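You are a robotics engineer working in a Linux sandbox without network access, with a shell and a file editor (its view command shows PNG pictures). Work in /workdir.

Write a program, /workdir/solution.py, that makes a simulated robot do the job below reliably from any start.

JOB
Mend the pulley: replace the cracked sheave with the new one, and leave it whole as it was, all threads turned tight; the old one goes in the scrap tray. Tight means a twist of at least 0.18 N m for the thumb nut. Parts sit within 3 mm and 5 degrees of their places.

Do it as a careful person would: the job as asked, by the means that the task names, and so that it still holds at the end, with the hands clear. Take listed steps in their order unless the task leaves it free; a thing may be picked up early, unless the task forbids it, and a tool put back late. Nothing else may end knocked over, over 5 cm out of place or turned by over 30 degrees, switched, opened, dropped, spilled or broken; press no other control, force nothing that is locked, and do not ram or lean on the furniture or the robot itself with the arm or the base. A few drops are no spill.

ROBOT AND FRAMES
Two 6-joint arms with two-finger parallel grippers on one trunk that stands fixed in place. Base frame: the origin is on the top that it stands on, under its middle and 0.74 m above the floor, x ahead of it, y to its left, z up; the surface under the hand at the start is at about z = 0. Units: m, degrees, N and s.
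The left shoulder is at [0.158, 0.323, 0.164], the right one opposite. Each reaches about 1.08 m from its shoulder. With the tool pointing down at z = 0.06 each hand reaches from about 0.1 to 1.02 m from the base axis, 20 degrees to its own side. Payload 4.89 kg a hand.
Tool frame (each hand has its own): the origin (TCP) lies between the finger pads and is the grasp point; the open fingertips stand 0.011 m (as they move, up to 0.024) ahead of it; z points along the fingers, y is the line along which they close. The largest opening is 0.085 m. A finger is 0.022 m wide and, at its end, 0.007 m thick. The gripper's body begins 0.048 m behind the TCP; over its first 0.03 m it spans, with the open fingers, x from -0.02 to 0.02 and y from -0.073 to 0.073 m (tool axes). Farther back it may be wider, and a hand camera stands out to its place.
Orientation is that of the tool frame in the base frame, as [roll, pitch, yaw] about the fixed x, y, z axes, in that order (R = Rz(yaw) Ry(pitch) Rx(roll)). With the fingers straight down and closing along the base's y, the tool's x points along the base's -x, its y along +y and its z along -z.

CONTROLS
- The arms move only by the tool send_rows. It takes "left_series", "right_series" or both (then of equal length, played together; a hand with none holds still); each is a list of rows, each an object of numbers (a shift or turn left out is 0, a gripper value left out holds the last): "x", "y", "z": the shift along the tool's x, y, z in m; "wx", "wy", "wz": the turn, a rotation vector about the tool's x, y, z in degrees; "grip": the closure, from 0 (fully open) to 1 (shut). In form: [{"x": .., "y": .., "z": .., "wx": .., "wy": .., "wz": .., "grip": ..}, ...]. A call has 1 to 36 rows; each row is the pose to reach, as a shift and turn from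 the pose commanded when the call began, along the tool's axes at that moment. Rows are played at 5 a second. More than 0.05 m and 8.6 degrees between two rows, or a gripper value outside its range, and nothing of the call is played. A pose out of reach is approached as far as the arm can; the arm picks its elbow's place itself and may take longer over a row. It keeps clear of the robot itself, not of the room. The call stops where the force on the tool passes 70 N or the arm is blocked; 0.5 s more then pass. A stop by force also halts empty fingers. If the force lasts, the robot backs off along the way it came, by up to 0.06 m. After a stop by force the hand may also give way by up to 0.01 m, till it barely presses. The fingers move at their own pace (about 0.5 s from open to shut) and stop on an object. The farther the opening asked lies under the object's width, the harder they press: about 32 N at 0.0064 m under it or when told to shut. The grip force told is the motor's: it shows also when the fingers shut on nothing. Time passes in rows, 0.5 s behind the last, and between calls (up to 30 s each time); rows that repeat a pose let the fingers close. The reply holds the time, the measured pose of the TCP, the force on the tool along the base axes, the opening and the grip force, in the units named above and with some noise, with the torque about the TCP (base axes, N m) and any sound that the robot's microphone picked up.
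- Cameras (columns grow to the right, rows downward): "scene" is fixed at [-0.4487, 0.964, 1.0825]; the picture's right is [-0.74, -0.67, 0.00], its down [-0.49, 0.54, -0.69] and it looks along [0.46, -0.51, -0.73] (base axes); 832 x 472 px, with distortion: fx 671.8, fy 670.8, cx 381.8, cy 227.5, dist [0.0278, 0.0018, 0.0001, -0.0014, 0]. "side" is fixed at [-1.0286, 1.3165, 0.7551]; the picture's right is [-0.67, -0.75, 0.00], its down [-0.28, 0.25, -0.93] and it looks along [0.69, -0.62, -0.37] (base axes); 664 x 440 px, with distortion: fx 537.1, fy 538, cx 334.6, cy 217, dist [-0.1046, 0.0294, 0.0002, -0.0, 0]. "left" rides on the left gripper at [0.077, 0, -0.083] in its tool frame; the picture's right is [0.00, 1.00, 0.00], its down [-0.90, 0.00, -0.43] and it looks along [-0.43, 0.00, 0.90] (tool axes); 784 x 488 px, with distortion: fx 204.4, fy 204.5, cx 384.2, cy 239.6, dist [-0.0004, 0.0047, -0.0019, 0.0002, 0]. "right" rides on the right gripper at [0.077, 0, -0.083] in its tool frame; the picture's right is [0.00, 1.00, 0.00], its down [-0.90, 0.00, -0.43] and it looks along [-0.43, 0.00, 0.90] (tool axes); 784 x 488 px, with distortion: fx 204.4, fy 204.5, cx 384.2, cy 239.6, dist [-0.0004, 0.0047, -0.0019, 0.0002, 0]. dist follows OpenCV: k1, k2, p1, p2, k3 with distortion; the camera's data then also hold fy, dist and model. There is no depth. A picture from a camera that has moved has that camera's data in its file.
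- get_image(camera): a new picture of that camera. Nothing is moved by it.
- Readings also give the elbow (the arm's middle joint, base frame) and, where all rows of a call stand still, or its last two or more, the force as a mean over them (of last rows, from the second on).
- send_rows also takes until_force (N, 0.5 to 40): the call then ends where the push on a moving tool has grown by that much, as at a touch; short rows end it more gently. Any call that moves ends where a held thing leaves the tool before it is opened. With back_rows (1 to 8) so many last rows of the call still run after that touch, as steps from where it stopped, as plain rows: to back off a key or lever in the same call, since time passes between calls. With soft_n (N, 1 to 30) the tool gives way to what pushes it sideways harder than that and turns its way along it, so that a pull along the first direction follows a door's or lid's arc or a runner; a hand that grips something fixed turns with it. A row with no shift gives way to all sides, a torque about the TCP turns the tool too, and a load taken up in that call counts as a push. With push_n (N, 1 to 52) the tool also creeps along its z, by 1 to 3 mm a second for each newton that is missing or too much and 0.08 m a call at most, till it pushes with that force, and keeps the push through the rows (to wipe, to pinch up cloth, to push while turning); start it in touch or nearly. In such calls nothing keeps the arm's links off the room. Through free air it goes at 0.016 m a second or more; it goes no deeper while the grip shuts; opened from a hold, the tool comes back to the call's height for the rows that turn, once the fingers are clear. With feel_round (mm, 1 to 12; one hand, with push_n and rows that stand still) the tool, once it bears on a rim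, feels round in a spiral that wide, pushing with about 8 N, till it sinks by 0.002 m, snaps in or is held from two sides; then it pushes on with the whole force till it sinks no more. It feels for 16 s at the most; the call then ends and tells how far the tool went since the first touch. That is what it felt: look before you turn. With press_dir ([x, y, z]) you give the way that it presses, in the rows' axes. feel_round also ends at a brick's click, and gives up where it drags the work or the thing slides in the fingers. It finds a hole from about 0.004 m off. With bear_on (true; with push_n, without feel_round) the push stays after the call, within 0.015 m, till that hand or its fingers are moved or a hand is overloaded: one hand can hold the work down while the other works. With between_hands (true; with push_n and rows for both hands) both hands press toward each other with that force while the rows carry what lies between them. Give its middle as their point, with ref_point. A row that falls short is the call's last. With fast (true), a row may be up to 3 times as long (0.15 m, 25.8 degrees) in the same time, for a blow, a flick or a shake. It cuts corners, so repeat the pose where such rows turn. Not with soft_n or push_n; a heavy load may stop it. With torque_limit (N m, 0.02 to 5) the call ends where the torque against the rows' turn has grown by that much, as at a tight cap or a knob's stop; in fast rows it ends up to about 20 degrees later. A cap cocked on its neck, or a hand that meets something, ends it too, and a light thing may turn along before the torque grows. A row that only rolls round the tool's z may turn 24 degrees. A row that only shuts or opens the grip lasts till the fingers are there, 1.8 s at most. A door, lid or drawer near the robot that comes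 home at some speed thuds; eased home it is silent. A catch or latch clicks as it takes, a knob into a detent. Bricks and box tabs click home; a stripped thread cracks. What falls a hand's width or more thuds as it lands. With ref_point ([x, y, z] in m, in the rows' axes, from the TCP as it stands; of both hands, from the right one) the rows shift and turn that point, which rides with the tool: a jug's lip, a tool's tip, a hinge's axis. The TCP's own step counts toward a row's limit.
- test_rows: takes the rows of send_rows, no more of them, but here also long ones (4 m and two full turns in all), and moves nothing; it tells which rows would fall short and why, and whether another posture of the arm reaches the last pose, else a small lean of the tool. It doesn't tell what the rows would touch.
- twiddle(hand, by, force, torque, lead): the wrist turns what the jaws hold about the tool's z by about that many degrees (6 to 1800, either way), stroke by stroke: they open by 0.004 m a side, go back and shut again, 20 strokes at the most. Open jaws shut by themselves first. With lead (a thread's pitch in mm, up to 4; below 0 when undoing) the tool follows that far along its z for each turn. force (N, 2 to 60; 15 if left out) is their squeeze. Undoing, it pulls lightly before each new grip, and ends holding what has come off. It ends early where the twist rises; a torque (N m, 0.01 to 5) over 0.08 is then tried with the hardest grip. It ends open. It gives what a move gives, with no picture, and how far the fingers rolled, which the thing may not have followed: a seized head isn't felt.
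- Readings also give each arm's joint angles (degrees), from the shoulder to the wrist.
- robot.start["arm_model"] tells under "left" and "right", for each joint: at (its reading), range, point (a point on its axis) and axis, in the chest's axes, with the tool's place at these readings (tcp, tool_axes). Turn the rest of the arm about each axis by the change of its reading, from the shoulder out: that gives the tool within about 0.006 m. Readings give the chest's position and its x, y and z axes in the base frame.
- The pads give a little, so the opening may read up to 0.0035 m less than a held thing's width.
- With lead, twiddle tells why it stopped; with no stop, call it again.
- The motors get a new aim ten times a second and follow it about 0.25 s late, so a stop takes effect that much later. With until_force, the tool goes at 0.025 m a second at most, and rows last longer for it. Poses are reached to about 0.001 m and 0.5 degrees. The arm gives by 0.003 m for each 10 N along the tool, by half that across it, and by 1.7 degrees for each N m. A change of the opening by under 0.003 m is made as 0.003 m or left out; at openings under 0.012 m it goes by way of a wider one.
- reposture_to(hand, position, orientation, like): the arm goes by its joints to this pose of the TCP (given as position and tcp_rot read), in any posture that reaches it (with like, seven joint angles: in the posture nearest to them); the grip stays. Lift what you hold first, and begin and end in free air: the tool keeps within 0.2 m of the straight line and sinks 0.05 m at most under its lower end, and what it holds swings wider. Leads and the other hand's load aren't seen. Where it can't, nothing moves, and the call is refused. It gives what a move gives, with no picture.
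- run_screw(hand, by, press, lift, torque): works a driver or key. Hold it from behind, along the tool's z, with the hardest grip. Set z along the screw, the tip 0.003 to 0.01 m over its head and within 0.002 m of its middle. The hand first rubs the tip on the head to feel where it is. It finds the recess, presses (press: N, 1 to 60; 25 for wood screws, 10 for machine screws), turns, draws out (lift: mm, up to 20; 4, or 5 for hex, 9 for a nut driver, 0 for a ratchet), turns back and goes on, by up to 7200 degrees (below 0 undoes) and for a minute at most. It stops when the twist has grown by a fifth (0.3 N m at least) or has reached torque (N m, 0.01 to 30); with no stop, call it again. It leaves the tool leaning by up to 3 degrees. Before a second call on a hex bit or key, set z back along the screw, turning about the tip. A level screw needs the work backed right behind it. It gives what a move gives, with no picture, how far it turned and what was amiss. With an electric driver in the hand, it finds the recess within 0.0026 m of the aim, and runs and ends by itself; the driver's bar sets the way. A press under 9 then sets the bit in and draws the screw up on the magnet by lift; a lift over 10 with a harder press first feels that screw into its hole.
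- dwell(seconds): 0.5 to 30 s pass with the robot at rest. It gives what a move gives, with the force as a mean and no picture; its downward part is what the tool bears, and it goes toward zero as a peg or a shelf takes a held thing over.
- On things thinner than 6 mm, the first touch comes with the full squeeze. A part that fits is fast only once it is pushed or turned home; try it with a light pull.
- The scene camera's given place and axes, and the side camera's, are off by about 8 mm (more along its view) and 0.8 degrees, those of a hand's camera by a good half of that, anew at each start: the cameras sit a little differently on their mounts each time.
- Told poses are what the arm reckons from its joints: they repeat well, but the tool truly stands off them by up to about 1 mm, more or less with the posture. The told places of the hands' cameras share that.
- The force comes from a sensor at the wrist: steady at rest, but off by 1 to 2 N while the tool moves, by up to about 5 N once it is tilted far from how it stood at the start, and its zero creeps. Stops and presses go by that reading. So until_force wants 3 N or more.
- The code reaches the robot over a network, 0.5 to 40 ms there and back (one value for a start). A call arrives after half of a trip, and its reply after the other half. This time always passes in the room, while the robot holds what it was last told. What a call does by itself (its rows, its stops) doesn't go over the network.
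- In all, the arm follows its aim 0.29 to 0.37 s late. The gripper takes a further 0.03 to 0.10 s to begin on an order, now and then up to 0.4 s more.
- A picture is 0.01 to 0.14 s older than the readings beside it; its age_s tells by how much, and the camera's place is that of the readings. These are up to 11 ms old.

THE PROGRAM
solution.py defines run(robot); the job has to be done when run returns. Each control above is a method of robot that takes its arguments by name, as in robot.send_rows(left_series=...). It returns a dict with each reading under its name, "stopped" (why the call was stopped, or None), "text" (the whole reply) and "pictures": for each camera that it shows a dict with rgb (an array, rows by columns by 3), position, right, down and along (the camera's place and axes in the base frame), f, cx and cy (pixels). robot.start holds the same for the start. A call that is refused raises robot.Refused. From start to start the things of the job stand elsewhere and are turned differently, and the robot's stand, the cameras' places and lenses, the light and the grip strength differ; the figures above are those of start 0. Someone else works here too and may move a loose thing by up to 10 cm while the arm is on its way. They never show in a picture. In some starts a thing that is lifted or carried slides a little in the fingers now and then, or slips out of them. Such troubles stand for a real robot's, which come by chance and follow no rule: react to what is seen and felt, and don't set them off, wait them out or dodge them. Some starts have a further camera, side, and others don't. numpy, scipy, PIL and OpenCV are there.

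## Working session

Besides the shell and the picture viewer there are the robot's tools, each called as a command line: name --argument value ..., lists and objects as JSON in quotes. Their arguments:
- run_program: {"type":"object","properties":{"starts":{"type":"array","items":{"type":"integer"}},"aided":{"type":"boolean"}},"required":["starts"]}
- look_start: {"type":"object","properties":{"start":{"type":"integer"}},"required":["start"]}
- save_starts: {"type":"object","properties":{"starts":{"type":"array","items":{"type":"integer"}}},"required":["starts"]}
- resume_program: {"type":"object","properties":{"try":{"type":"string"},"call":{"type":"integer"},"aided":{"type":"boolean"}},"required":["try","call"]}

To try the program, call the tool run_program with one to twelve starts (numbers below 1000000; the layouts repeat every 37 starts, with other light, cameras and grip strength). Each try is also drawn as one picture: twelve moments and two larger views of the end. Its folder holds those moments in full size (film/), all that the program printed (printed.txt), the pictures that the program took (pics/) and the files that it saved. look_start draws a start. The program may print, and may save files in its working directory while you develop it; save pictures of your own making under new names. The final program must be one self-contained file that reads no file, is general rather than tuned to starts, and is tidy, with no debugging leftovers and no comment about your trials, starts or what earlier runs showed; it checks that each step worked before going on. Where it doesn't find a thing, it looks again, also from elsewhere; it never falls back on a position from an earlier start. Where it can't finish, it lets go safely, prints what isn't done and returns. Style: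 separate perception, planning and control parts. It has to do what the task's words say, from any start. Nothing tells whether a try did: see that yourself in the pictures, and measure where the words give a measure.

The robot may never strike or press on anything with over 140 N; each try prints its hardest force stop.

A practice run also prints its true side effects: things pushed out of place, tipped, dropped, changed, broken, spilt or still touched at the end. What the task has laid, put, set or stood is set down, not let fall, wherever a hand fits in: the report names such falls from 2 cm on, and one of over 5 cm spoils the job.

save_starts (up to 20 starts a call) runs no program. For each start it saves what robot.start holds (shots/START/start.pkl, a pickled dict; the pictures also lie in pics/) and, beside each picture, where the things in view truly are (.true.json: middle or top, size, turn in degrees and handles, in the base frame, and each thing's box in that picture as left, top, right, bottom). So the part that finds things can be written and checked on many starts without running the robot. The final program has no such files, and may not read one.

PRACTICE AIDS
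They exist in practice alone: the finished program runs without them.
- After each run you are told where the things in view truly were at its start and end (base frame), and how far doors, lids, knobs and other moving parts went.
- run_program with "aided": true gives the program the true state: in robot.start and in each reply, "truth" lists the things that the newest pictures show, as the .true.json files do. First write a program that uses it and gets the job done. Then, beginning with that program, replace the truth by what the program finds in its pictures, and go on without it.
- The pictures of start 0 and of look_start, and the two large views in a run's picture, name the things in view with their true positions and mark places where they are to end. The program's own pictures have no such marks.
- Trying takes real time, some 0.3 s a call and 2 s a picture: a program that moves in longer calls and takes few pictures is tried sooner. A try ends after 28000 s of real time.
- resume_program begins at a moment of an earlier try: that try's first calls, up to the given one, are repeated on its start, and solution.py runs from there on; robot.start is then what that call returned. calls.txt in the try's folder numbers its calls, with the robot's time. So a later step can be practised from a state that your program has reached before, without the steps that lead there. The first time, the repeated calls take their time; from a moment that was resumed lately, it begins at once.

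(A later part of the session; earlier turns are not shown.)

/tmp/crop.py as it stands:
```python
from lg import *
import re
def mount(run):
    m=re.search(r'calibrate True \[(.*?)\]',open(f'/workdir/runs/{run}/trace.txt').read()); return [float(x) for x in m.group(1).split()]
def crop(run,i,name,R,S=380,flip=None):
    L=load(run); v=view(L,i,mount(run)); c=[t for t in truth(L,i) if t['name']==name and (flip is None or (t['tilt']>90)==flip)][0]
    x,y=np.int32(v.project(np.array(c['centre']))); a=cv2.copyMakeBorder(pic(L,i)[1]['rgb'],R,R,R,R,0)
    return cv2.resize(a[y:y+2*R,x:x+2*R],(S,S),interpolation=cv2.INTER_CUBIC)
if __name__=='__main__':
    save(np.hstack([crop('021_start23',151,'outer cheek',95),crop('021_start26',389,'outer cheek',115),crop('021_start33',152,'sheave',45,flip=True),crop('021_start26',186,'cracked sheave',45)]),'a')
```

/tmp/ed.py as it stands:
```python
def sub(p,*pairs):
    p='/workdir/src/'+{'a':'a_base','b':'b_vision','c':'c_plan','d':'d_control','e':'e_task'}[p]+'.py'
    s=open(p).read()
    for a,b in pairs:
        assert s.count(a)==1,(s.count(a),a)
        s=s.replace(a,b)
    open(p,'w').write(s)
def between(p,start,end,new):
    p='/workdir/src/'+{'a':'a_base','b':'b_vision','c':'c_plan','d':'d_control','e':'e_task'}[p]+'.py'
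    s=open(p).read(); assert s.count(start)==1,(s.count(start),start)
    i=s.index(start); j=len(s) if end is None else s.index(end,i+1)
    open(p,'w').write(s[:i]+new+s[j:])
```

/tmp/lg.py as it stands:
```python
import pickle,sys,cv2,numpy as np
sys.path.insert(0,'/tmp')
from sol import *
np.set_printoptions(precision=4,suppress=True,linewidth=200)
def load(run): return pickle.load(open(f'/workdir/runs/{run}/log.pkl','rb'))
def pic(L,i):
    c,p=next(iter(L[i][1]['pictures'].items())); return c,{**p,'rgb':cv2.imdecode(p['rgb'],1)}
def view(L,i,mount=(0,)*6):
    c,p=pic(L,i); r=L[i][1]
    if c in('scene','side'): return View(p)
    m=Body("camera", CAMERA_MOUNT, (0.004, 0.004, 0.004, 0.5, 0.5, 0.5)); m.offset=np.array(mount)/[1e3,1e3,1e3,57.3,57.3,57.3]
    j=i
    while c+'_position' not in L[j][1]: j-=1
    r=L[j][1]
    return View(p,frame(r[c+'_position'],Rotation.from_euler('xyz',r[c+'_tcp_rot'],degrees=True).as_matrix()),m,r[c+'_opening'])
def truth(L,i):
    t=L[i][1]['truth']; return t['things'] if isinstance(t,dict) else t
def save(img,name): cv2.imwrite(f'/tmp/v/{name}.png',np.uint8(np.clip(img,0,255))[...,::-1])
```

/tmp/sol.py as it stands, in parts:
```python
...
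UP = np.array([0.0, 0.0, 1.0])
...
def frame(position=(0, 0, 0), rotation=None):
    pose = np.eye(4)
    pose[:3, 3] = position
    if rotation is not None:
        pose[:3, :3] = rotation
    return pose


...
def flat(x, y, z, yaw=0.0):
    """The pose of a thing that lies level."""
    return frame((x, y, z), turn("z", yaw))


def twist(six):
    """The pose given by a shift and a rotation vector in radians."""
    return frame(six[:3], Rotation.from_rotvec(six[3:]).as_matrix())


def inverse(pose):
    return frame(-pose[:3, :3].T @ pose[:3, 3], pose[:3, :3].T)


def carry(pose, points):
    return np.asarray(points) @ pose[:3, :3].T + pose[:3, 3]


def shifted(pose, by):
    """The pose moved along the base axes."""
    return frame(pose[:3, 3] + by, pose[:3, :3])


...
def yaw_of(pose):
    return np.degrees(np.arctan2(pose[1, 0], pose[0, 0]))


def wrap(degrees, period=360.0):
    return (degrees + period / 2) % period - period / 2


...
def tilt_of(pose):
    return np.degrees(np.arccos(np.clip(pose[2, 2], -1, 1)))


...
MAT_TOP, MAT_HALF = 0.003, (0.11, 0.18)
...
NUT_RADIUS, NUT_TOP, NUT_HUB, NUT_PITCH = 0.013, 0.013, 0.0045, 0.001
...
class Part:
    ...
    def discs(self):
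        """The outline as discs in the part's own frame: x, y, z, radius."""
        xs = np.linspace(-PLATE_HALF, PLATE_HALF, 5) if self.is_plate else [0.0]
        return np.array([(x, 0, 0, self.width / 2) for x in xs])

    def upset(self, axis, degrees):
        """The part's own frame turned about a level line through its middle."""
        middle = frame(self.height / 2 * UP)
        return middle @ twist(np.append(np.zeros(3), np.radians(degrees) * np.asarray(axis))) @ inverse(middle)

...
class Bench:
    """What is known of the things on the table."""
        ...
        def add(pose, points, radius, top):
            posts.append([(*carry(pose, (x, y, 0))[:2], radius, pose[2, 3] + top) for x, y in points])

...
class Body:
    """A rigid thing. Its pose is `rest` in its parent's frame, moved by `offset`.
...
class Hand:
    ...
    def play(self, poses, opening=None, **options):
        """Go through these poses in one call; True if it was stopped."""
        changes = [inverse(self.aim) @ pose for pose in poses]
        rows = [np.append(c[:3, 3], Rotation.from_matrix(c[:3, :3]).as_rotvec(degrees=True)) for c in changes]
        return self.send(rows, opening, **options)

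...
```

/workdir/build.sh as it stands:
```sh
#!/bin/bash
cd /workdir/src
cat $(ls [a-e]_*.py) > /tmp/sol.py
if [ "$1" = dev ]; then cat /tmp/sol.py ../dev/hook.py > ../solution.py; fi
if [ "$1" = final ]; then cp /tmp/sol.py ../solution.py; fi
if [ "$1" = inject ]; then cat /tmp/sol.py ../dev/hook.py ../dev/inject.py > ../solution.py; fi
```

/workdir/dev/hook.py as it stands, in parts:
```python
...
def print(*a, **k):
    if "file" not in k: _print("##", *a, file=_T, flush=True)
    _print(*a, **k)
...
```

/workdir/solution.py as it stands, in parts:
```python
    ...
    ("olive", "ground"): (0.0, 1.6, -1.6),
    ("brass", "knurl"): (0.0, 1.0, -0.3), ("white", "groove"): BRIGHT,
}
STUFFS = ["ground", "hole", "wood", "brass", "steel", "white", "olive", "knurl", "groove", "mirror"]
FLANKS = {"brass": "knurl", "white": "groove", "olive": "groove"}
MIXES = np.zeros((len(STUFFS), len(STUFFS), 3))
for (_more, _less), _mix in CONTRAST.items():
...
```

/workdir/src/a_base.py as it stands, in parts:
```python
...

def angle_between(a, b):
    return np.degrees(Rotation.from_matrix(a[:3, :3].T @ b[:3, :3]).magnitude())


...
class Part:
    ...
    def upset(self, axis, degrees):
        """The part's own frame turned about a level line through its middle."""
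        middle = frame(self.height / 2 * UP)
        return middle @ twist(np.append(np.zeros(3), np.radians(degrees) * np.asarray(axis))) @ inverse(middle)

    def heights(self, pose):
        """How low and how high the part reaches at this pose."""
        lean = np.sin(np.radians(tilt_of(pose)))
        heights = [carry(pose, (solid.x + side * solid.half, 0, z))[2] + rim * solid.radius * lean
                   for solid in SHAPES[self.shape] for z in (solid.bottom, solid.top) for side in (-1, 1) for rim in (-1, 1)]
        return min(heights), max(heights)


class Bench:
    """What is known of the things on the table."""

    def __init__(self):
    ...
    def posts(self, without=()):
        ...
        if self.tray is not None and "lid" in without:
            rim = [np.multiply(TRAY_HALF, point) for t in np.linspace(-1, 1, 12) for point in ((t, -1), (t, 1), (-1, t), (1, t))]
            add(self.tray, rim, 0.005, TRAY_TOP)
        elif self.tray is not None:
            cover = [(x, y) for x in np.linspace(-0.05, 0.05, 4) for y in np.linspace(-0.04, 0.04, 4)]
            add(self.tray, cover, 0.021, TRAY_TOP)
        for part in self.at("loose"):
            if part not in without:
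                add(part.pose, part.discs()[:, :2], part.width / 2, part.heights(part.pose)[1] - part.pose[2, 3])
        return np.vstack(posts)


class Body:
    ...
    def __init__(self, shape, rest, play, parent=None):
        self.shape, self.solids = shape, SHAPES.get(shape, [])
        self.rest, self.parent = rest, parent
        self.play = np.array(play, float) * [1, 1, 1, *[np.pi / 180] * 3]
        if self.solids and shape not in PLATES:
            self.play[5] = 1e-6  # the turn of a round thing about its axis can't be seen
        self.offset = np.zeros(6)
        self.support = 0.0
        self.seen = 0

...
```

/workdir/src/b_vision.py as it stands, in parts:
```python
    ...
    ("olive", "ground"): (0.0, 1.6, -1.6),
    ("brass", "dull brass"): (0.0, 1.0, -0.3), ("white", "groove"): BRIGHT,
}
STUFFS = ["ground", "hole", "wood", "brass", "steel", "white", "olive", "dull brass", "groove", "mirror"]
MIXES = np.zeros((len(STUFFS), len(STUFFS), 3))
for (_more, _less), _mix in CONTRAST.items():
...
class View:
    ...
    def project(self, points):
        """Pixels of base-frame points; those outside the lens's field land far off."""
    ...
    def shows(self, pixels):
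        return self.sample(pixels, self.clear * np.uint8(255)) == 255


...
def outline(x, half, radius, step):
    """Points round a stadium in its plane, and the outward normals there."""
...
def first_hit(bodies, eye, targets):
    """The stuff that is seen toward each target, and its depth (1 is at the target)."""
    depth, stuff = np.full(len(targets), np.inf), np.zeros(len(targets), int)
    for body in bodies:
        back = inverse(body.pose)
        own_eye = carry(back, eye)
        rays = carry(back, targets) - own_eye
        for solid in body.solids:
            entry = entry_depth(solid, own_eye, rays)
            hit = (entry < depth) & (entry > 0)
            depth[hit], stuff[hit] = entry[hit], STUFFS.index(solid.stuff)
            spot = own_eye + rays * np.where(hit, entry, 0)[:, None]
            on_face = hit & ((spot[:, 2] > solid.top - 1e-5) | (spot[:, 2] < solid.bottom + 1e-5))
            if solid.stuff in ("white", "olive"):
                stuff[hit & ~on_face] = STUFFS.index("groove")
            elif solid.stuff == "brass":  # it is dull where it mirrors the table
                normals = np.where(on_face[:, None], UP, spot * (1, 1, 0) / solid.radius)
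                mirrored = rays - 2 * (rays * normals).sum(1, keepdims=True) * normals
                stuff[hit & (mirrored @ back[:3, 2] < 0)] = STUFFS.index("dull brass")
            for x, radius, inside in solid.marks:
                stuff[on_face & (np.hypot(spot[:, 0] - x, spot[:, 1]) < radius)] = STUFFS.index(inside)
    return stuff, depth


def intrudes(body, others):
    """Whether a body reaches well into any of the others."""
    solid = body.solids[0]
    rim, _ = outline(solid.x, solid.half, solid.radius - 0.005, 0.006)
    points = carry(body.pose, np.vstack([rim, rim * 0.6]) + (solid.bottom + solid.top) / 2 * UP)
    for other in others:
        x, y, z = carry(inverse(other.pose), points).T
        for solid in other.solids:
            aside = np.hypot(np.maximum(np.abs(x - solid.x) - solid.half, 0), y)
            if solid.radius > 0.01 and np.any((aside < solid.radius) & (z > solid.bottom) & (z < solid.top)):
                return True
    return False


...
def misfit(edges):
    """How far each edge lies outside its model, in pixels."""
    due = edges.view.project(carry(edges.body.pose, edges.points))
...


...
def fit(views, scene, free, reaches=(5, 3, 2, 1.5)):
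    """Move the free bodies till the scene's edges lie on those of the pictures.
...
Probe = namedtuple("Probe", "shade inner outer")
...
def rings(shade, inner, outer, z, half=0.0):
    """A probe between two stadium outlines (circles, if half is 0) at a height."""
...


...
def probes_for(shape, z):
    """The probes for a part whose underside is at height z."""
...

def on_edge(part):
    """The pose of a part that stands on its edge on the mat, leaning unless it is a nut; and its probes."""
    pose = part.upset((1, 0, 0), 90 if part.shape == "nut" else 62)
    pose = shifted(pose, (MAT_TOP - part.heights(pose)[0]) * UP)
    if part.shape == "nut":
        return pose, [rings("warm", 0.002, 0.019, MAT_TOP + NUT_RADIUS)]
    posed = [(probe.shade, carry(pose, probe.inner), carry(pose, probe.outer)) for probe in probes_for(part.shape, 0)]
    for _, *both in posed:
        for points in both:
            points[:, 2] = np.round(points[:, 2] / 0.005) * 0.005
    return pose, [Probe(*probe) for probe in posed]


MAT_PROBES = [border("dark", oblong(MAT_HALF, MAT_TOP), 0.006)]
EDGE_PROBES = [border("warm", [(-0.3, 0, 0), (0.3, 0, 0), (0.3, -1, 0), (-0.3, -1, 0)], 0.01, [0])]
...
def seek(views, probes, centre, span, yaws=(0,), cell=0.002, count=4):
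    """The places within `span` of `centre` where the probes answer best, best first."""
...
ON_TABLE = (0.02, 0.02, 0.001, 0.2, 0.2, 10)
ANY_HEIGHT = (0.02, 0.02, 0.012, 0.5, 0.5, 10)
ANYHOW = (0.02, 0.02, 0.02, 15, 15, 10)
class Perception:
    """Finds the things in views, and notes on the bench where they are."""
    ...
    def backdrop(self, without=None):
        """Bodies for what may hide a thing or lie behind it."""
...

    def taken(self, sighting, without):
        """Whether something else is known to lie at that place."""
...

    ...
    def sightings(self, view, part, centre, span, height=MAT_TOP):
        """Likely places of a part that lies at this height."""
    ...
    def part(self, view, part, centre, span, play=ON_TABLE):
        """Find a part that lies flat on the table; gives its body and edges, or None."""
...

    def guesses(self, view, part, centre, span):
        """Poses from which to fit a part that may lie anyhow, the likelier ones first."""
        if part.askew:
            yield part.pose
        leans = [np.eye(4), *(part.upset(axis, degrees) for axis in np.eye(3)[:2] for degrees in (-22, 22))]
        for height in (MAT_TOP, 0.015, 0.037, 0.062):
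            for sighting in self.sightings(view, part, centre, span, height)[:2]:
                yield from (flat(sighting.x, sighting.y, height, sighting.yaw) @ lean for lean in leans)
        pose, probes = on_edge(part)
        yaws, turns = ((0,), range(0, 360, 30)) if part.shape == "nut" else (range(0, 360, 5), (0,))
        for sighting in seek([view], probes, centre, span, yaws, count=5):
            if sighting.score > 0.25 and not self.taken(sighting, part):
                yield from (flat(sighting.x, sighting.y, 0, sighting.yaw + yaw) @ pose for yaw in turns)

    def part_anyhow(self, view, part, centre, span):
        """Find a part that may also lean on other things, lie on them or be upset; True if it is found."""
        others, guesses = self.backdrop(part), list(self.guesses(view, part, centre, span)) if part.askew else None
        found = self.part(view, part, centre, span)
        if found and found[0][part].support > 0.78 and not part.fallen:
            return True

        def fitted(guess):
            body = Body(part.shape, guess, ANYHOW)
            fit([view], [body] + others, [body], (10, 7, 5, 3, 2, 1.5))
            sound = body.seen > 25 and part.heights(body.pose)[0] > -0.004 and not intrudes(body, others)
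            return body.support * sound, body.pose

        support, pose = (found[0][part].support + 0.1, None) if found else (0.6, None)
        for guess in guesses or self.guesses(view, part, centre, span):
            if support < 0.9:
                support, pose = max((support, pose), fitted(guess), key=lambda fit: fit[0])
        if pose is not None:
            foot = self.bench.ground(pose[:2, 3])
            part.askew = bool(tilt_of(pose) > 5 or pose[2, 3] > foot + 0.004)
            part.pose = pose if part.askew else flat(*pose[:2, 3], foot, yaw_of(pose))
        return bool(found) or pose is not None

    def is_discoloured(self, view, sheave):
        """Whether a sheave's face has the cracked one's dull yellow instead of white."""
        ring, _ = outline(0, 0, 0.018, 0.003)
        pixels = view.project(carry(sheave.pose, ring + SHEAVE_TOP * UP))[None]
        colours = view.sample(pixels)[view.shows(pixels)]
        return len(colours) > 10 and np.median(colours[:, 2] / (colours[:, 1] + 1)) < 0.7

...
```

```bash
cd /tmp; cat > e5.py <<'E'
from ed import *
# ---------------- model
sub('a',
('''def angle_between(a, b):''','''def about(axis, degrees):
    return Rotation.from_rotvec(np.radians(degrees) * np.asarray(axis) / np.linalg.norm(axis)).as_matrix()


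def angle_between(a, b):'''),
('''        middle = frame(self.height / 2 * UP)
        return middle @ twist(np.append(np.zeros(3), np.radians(degrees) * np.asarray(axis))) @ inverse(middle)
''','''        middle = frame(self.height / 2 * UP)
        return middle @ frame(rotation=about(axis, degrees)) @ inverse(middle)

    def middle(self, pose):
        return carry(pose, self.height / 2 * UP)
'''),
('''        return min(heights), max(heights)
''','''        return min(heights), max(heights)

    def resting(self, pose, ground):
        """The pose, raised or lowered till the part stands on ground of this height."""
        return shifted(pose, (ground - self.heights(pose)[0]) * UP)
'''),
('''                add(part.pose, part.discs()[:, :2], part.width / 2, part.heights(part.pose)[1] - part.pose[2, 3])
''','''                middle = frame(part.middle(part.pose), part.pose[:3, :3])
                add(middle, part.discs()[:, :2], part.width / 2, part.heights(part.pose)[1] - middle[2, 3])
'''),
('''            self.play[5] = 1e-6  # the turn of a round thing about its axis can't be seen
''','''            self.play[5] = 1e-6  # the turn of a round thing about its axis can't be seen
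'''))

# ---------------- perception
between('b','def on_edge(part):','MAT_PROBES =','''def on_edge(part):
    """The pose of a part that stands on its edge on the mat, leaning unless it is a nut; and its probes."""
    pose = part.resting(part.upset((1, 0, 0), 90 if part.shape == "nut" else 62), MAT_TOP)
    if part.shape == "nut":
        return pose, [rings("warm", 0.003, 0.019, MAT_TOP + 1.7 * NUT_RADIUS)]
    posed = [(probe.shade, carry(pose, probe.inner), carry(pose, probe.outer)) for probe in probes_for(part.shape, 0)]
    for _, *both in posed:
        for points in both:
            points[:, 2] = np.round(points[:, 2] / 0.005) * 0.005
    return pose, [Probe(*probe) for probe in posed]


''')
sub('b',('''ANY_HEIGHT = (0.02''','''ON_RIM = (0.02, 0.001, 0.02, 0.2, 15, 0.2)
ANY_HEIGHT = (0.02'''))
between('b','    def guesses(self, view','    def is_discoloured','''    def guesses(self, view, part, centre, span):
        """Poses from which to fit a part that may lie anyhow, each with its play."""
        ground, nut = self.bench.ground, part.shape == "nut"
        leans = [np.eye(4), *(part.upset(axis, degrees) for axis in np.eye(3)[:2] for degrees in (-22, 22))]
        for height in (MAT_TOP, 0.015, 0.037, 0.062):
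            for _, x, y, yaw in self.sightings(view, part, centre, span, height)[:2]:
                if nut and height == MAT_TOP:
                    yield flat(x, y, ground((x, y))) @ part.upset((1, 0, 0), 180), ON_TABLE
                yield from ((flat(x, y, height, yaw) @ lean, ANYHOW) for lean in leans)
        pose, probes = on_edge(part)
        for sighting in seek([view], probes, centre, span, (0,) if nut else range(0, 360, 5), count=5):
            score, x, y, found_yaw = sighting
            if score > 0.25 and not self.taken(sighting, part):
                for yaw in range(0, 360, 30) if nut else (found_yaw,):
                    yield flat(x, y, ground((x, y)) - MAT_TOP, yaw) @ pose, ON_RIM if nut else ANYHOW

    def part_anyhow(self, view, part, centre, span):
        """Find a part that may also lean on other things, lie on them or be upset; True if it is found."""
        others, last, was_askew = self.backdrop(part), part.pose, part.askew
        found = self.part(view, part, centre, span)
        if found and found[0][part].support > 0.78 and not part.fallen:
            return True

        def fitted(guess, play):
            """How well a pose near the guess fits, and that pose. Lying steadily counts in its favour."""
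            body = Body(part.shape, guess, play)
            fit([view], [body] + others, [body], (10, 7, 5, 3, 2, 1.5))
            sound = body.seen > 20 and part.heights(body.pose)[0] > -0.004 and not intrudes(body, others)
            return sound * (body.support + (0.0 if play is ANYHOW else 0.15)), body.pose

        fits = [(found[0][part].support + 0.1 if found else 0.62, None), *[fitted(last, ANYHOW)] * was_askew]
        fits += itertools.starmap(fitted, self.guesses(view, part, centre, span))
        _, pose = max(fits, key=lambda fit: fit[0])
        if pose is not None:
            foot = self.bench.ground(pose[:2, 3])
            part.askew = bool(tilt_of(pose) > 5 or pose[2, 3] > foot + 0.004)
            part.pose = part.turned_like(pose, last) if part.askew else flat(*pose[:2, 3], foot, yaw_of(pose))
        return bool(found) or pose is not None

''')
sub('a',('''    def heights(self, pose):''','''    def turned_like(self, pose, other):
        """Of the poses at which the part looks the same as at this one, the nearest to another."""
        change = inverse(pose if other is None else other) @ pose
        spin = np.degrees(np.arctan2(change[1, 0] - change[0, 1], change[0, 0] + change[1, 1]))
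        return pose @ flat(0, 0, 0, -180 * round(spin / 180) if self.is_plate else -spin)

    def heights(self, pose):'''))
sub('b',('*[fitted(last, ANYHOW)] * was_askew]\n        fits += itertools.starmap(fitted, self.guesses(view, part, centre, span))',
 ']\n        fits += itertools.starmap(fitted, [(last, ANYHOW)] * was_askew + [*self.guesses(view, part, centre, span)])'),
 ('0.62, None), ]','0.62, None)]'))
E
python e5.py; cd /workdir; ./build.sh; cd /tmp; cat near.py; cat a2.py
```

```text
from lg import *
def setup(L,i):
    class Rb: start=L[0][1]
    l,r=Hand(Rb,'left'),Hand(Rb,'right'); pl=Planner(Bench(),[l.arm,r.arm])
    l.read(L[i][1]); r.read(L[i][1]); return l,r,pl
def pair(A,B):
    d=np.linalg.norm(A[:,None,:3]-B[None,:,:3],axis=2)-A[:,None,3]-B[None,:,3]; i,j=np.unravel_index(d.argmin(),d.shape); return round(float(d[i,j]),3),int(i),int(j)
def groups(a):
    p=a.solve(a.stance); return dict(trunk=p.trunk[0],fore=p.forearm[0],wrist=p.wrist[0],hand=a.placed(p,a.gripper())[0])
if __name__=='__main__':
  for run,i in (('017_start3',323),('017_start36',330)):
    L=load(run); l,r,pl=setup(L,i); A,B=groups(l.arm),groups(r.arm)
    print(L[i][1]['left_joint angles'],L[i][1]['right_joint angles'],L[i][1]['left_elbow'],L[i][1]['right_elbow'],A['trunk'][19],B['trunk'][19])
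    print(sorted((pair(A[a],B[b]),a,b) for a in A for b in B)[:3])
from lg import *
import time
L=load('020_start51')
import re
tr=open('/workdir/runs/020_start51/trace.txt').read()
m=re.search(r'calibrate True \[(.*?)\]',tr); mount=[float(x) for x in m.group(1).split()]; print(mount)
b=Bench(); b.mat=flat(.26,.11,0,0)
b.pulley=flat(.2555,.0135,.003,75)
for n,p in zip(b.nuts,((.193,.085),(.181,.025))): n.place,n.pose='loose',flat(*p,.003)
c=b.layers[3]; c.place='lost'; c.pose=flat(.2252,.1183,0,84)
e=Perception(b)
for i in (129,133,131):
    c.askew=False
    t=time.time(); r=e.part_anyhow(view(L,i,mount),c,c.pose[:2,3],.12); print(r,c.askew,carry(c.pose,(0,0,.0045)),tilt_of(c.pose),yaw_of(c.pose),c.pose[:3,2],time.time()-t)
```

```bash
cd /tmp; cat > ta.py <<'E'
# offline test of part_anyhow on nuts with the bench set from the truth
import sys,glob,time
from lg import *
from crop import mount
from multiprocessing import Pool
def bench_from(T,me):
    b=Bench(); names={'outer cheek':[b.layers[3]],'middle plate':[b.layers[1]],'cracked sheave':[b.layers[0]],'sheave':[b.layers[2],b.spare],'thumb nut':[b.nuts[1]]}
    for p in b.parts: p.place='lost'
    b.mat=flat(*me['centre'][:2],0) if me['centre'][2]-(.013 if me['tilt']==90 else .0065)>.0015 else flat(9,9,0)
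    for t in T:
        if t['name']=='pulley shell': b.pulley=flat(t['centre'][0],t['centre'][1],.003,t['yaw']+180)@frame((-.0205,0,0))
    for t in T:
        if t is not me and names.get(t['name']) and t['tilt']<3:
            p=names[t['name']].pop(); p.place='loose'; p.pose=flat(*t['centre'][:2],t['foot_top_z'][0],t['yaw'])
    return b
def job(d):
    run=d.split('/')[-1]; L=load(run); m=mount(run); out=[]; last=None
    for i,(n,r) in enumerate(L):
        if n!='get_image' or 'right' not in r['pictures'] or i<25: continue
        T=truth(L,i); v=None
        if r['right_opening']<.04 if 'right_opening' in r else False: continue
        if any(t['name'] in('outer cheek','middle plate','sheave','cracked sheave') and t['centre'][2]>.075 for t in T): continue
        for t in T:
            if t['name']=='thumb nut' and t['centre'][2]<.02 and t['tilt'] in KINDS:
                v=v or view(L,i,m); c=np.array(t['centre']); d=np.linalg.norm(v.pose[:3,3]-c); px=v.project(c)
                ob=np.degrees(np.arccos((v.pose[2,3]-c[2])/d))
                if d>.225 or ob>65 or not v.shows((px+np.array([(x,y) for x in(-14,14) for y in(-14,14)]))[None]).all(): continue
                b=bench_from(T,t); e=Perception(b)
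                if first_hit(e.backdrop(),v.pose[:3,3],c[None]+np.array([(x,y,0) for x in(-.012,.012) for y in (-.012,.012)]))[1].min()<1: continue
                p=b.nuts[0]; p.fallen=True; p.pose=flat(*(c[:2]+.01),0); t0=time.time()
                ok=e.part_anyhow(v,p,p.pose[:2,3],.04)
                err=(p.middle(p.pose)-c)*1e3; ax=p.pose[:3,2]
                out.append((run[-7:],i,t['tilt'],int(ob),round(d,2),ok,round(tilt_of(p.pose)),np.round(err,1),round(wrap(np.degrees(np.arctan2(ax[1],ax[0]))-t['yaw'])) if t['tilt']==90 else '',round(time.time()-t0,1)))
    return out
KINDS=eval(sys.argv[2])
if __name__=='__main__':
    R=sum(Pool(2).map(job,sorted(glob.glob(f'/workdir/runs/{sys.argv[1]}'))),[])
    bad=[r for r in R if not r[5] or abs(r[2]-r[6])>10 or np.abs(r[7]).max()>3]
    print({k:(sum(r[2]==k for r in R),sum(r[2]==k for r in bad)) for k in KINDS})
    for r in (R if len(sys.argv)>3 else bad): print(*r)
E
export OMP_NUM_THREADS=1; time python ta.py '021_start*' '(90,180)' all; time python ta.py '021_start*' '(0,)'
```

```text
{90: (7, 6), 180: (14, 0)}
start26 343 90 17 0.2 False 0 [10.  10.  -9.5] 171 2.5
start26 350 90 16 0.2 True 90 [ 1.1 -4.  -0.4] -91 2.8
start26 389 90 29 0.22 True 90 [ 1.4  6.7 -0.4] -108 2.2
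start26 393 90 16 0.2 False 0 [10.  10.  -9.5] 94 1.5
start26 397 90 20 0.2 False 0 [10.  10.  -9.5] 94 1.4
start26 411 90 14 0.2 True 90 [ 0.8  1.3 -0.3] -93 1.5
start26 421 90 7 0.19 False 0 [10.  10.  -9.5] 94 1.7
start31 356 180 20 0.2 True 180 [ 0.1  0.3 -0.4]  2.2
start31 364 180 15 0.2 True 180 [-0.2  0.1 -0.1]  1.3
start31 366 180 27 0.15 True 180 [-1.1  0.8  0.6]  1.3
start31 373 180 15 0.16 True 180 [0.4 0.9 0.3]  1.3
start31 375 180 27 0.15 True 180 [-0.2  1.4  0.6]  1.3
start34 117 180 16 0.21 True 180 [ 0.  -0.6 -0.2]  1.6
start34 119 180 26 0.21 True 180 [ 0.4 -0.8  0.1]  2.2
start34 128 180 26 0.21 True 180 [ 0.7 -0.6  0. ]  2.5
start34 137 180 40 0.22 True 180 [ 0.3 -1.5 -0.2]  3.0
start34 151 180 26 0.21 True 180 [ 0.6 -0.8  0. ]  2.4
start34 163 180 26 0.21 True 180 [ 0.7 -1.1  0. ]  2.0
start34 175 180 26 0.21 True 180 [ 1.1 -1.   0.1]  1.9
start34 184 180 27 0.2 True 180 [ 0.8 -0.4  0.2]  1.0
start34 186 180 24 0.22 True 180 [ 0.9 -0.8  0.1]  0.8
{0: (188, 14)}
start19 141 0 11 0.21 True 8 [ 1.2 -0.3  6.1]  3.3
start24 164 0 5 0.2 True 5 [-1.   0.   6.7]  3.3
start24 202 0 50 0.22 True 0 [-3.2 -1.4 -0.4]  2.4
start26 133 0 12 0.2 True 9 [ 3.  -0.   9.8]  1.6
start26 221 0 14 0.14 True 1 [1.5 0.5 3.7]  1.0
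start26 231 0 11 0.14 True 1 [ 0.9 -0.1  3.6]  3.3
start26 240 0 11 0.14 True 0 [1.1 0.2 4.1]  1.3
start26 240 0 43 0.19 True 0 [-2.6  3.1 -0.5]  0.6
start31 217 0 52 0.22 True 2 [5.4 4.7 4. ]  0.9
start31 227 0 50 0.21 True 0 [ 4.9  4.2 -0.5]  0.7
start51 262 0 20 0.22 True 3 [-1.1  3.5  7.7]  0.6
start51 285 0 1 0.2 True 1 [-0.4  0.5  6.6]  1.6
start51 287 0 3 0.21 True 2 [-0.6  0.8  6.3]  1.6
start51 297 0 17 0.15 True 2 [-0.5  2.9  4.8]  1.4
real	0m26.027s
user	0m38.790s
sys	0m0.336s

real	2m11.112s
user	3m59.621s
sys	0m0.680s
```

```bash
cd /tmp; cat > tb.py <<'E'
import sys; sys.argv=[0,'x','()']+sys.argv[1:]
from ta import *
def show(run,i,tilt,k=0):
    L=load(run); T=truth(L,i); v=view(L,i,mount(run))
    t=sorted([t for t in T if t['name']=='thumb nut' and t['tilt']==tilt and t['centre'][2]<.02],key=lambda t:np.linalg.norm(v.pose[:3,3]-t['centre']))[k]; c=np.array(t['centre'])
    b=bench_from(T,t); e=Perception(b); p=b.nuts[0]
    if tilt==90:
        pose,probes=on_edge(p); S=seek([v],probes,c[:2],.04,(0,),count=3); print(run,i,[(round(s.score,2),round((s.x-c[0])*1e3),round((s.y-c[1])*1e3)) for s in S])
        g=flat(*c[:2],b.ground(c)-MAT_TOP,t['yaw'])@shifted(pose,-p.middle(pose)*(1,1,0)); play=ON_RIM
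    else: g=flat(*c[:2],b.ground(c)); play=ON_TABLE
    body=Body('nut',g,play); ed=fit([v],[body]+e.backdrop(p),[body],(6,4,2.5,1.5))[0]
    px=v.project(c); x0,y0=np.int32(px)-30; K=4
    raw=cv2.resize(np.clip(cv2.copyMakeBorder(v.image,40,40,40,40,0)[y0+40:y0+100,x0+40:x0+100],0,255).astype(np.uint8),None,fx=K,fy=K,interpolation=cv2.INTER_CUBIC); im=raw.copy()
    due=v.project(carry(body.pose,ed.points)); ok=(np.abs(misfit(ed))<.9)&(ed.weights>.1)
    for q,o in zip(due,ok): cv2.circle(im,tuple(np.int32((q-(x0,y0)+.5)*K)),1,(0,255,0) if o else (255,0,0),-1)
    cv2.putText(im,'%s %d %.2f/%d'%(run[-2:],i,body.support,body.seen),(2,14),0,.5,(255,255,255))
    return np.vstack([raw,im])
if __name__=='__main__':
    A=[show('021_start26',i,90) for i in (343,350,389,393,397,421)]
    B=[show('021_start%d'%s,i,0) for s,i in ((19,141),(24,164),(26,133),(26,221),(51,262),(51,285))]
    save(np.vstack([np.hstack(A),np.hstack(B)]),'nv')
E
python tb.py
```

```text
021_start26 343 [(0.97, 0, -2), (0.59, -36, -12), (0.45, -2, 40)]
021_start26 350 [(1.0, 2, -2), (0.61, -40, -18), (0.57, -34, 2)]
021_start26 389 [(0.77, -10, -2), (0.55, -40, -18), (0.41, 4, 40)]
021_start26 393 [(1.0, 0, -2), (0.35, 40, -40), (0.09, -40, 24)]
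021_start26 397 [(0.93, -2, -10), (0.31, -4, 10), (0.27, 40, -40)]
021_start26 421 [(1.0, 0, -2), (0.46, 38, -40), (0.0, -40, -40)]
```

View /tmp/v/nv.png

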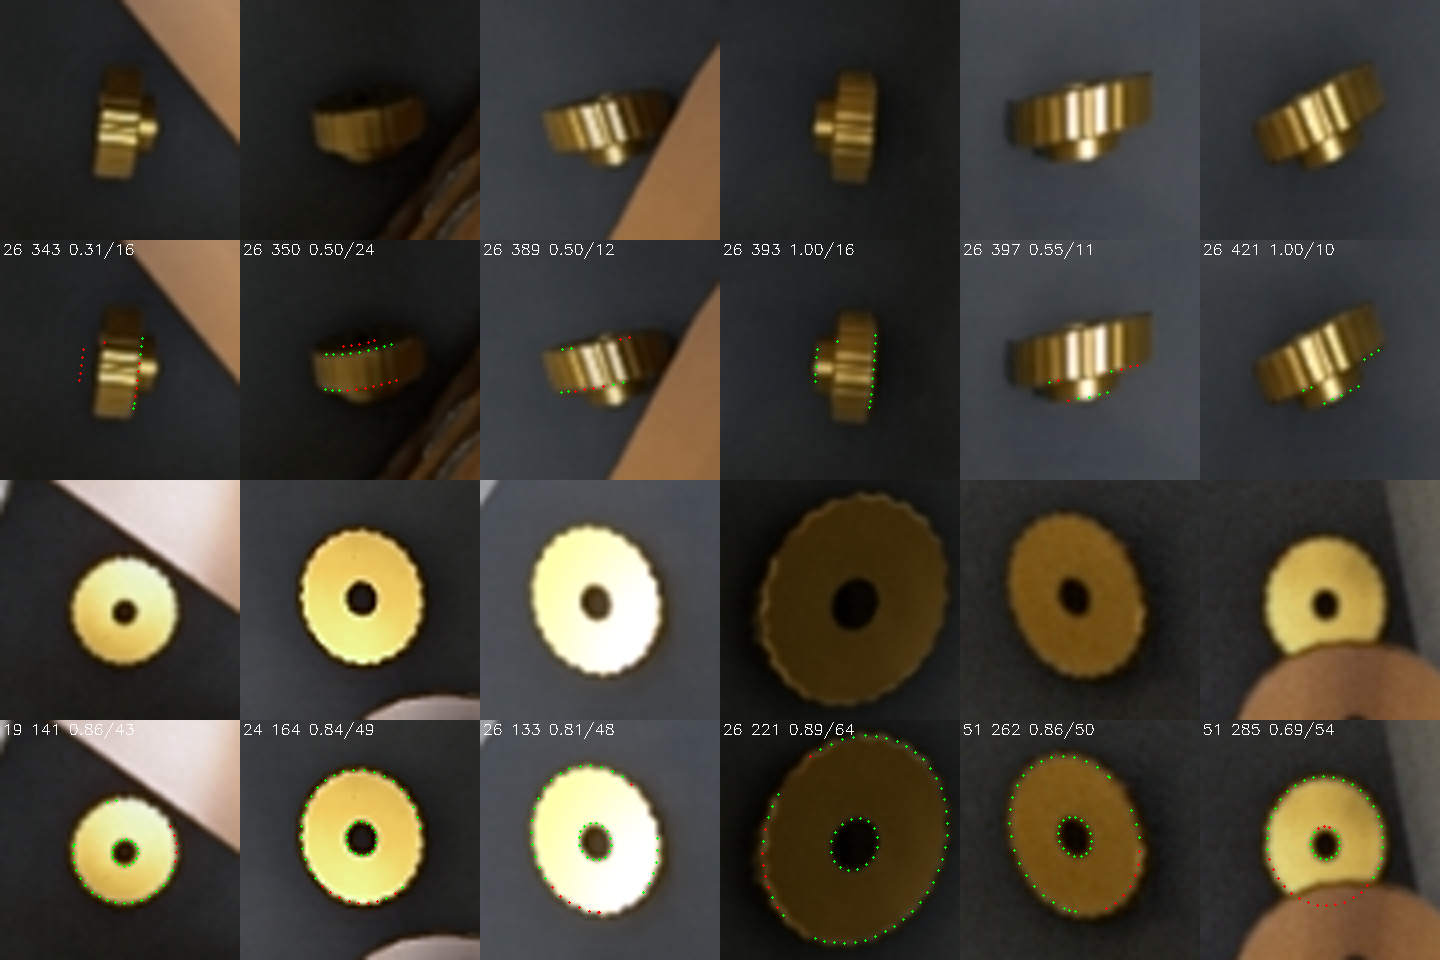

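```bash
cd /tmp; cat > e6.py <<'E'
from ed import *
sub('b',
('''("brass", "dull brass"): (0.0, 1.0, -0.3),''','''("brass", "knurl"): (0.0, 1.0, -0.3),'''),
('''"olive", "dull brass", "groove", "mirror"]
''','''"olive", "knurl", "groove", "mirror"]
FLANKS = {"brass": "knurl", "white": "groove", "olive": "groove"}
'''))
between('b','            if solid.stuff in ("white", "olive"):','            for x, radius, inside in solid.marks','''            if solid.stuff == "brass" and abs(back[2, 2]) < 0.6:
                stuff[on_face] = STUFFS.index("ground")  # on its rim, a nut mirrors the table in its faces
            elif solid.stuff in FLANKS:
                stuff[hit & ~on_face] = STUFFS.index(FLANKS[solid.stuff])
''')
between('b','def intrudes(body, others):','    for other in others:','''def intrudes(body, others, sunk=0.0):
    """Whether a body reaches well into any of the others, or would if it sank by so much."""
    solid = body.solids[0]
    rim, _ = outline(solid.x, solid.half, solid.radius - 0.005, 0.006)
    points = carry(body.pose, np.vstack([rim, rim * 0.6]) + (solid.bottom + solid.top) / 2 * UP) - sunk * UP
''')
between('b','    def part_anyhow(self','    def is_discoloured','''    def part_anyhow(self, view, part, centre, span):
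        """Find a part that may also lean on other things, lie on them or be upset; True if it is found."""
        ground, others, last = self.bench.ground, self.backdrop(part), part.pose
        guesses = [(last, ANYHOW)] if part.askew else []
        found = self.part(view, part, centre, span)
        if found and found[0][part].support > 0.78 and not part.fallen:
            return True

        def fitted(guess, play):
            """The worth of the best pose near a guess, and that pose. Lying steadily counts in its favour."""
            body = Body(part.shape, guess, play)
            fit([view], [body] + others, [body], (10, 7, 5, 3, 2, 1.5))
            afloat = part.heights(body.pose)[0] - ground(body.pose[:2, 3])
            if body.seen < 20 or afloat < -0.006 or intrudes(body, others):
                return 0.0, None
            propped = afloat < 0.003 or intrudes(body, others, 0.014)
            return body.support + (0.3 if play is not ANYHOW else 0.15 * propped), body.pose

        level = found and not intrudes(found[0][part], others, 0.004)
        fits = itertools.starmap(fitted, [*guesses, *self.guesses(view, part, centre, span)])
        _, pose = max((found[0][part].support + 0.25 if level else 0.76, None), *fits, (0.0, None), key=lambda fit: fit[0])
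        if pose is not None:
            foot = ground(pose[:2, 3])
            part.askew = bool(tilt_of(pose) > 5 or pose[2, 3] > foot + 0.004)
            part.pose = part.turned_like(pose, last) if part.askew else flat(*pose[:2, 3], foot, yaw_of(pose))
        return bool(found) or pose is not None

''')
E
python e6.py; cd /workdir; ./build.sh; cd /tmp; export OMP_NUM_THREADS=1; python ta.py '021_start*' '(90,180)' all | head -9; python tb.py >/dev/null;  python ta.py '021_start*' '(0,)'
```

```text
{90: (7, 0), 180: (14, 0)}
start26 343 90 17 0.2 True 90 [-0.5  0.2 -0.3] 90 1.3
start26 350 90 16 0.2 True 90 [-0.9  0.4 -0.2] 90 1.5
start26 389 90 29 0.22 True 90 [-0.2  1.  -0.4] -91 1.1
start26 393 90 16 0.2 True 90 [ 0.1  1.1 -0.3] -91 0.8
start26 397 90 20 0.2 True 90 [-0.3 -0.3 -0.3] -89 0.7
start26 411 90 14 0.2 True 90 [ 1.  -0.6 -0.2] -90 0.7
start26 421 90 7 0.19 True 90 [ 0.   0.  -0.3] -89 0.8
start31 356 180 20 0.2 True 180 [ 0.1  0.3 -0.4]  1.1
{0: (188, 4)}
start24 202 0 50 0.22 True 0 [-3.2 -1.4 -0.4]  1.2
start26 240 0 43 0.19 True 0 [-2.6  3.1 -0.5]  0.6
start31 217 0 52 0.22 True 2 [5.5 4.9 4.1]  0.9
start51 320 0 27 0.17 True 90 [ 42.8 -20.7   5.6]  1.1
```

```bash
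cd /tmp; python - <<'E'
from tb import *
L=load('021_start51'); v=view(L,320,mount('021_start51')); T=truth(L,320)
print([(t['name'],t['centre'],t['tilt']) for t in T if 'centre' in t and t['name'] in('thumb nut','sheave','cracked sheave','outer cheek','middle plate')])
save(v.image,'nv')
E
```

```text
[('sheave', [0.257, 0.015, 0.019], 0), ('middle plate', [0.256, 0.014, 0.039], 0), ('outer cheek', [0.257, 0.014, 0.056], 0), ('thumb nut', [0.324, -0.024, 0.01], 0), ('thumb nut', [0.181, 0.026, 0.01], 0)]
```

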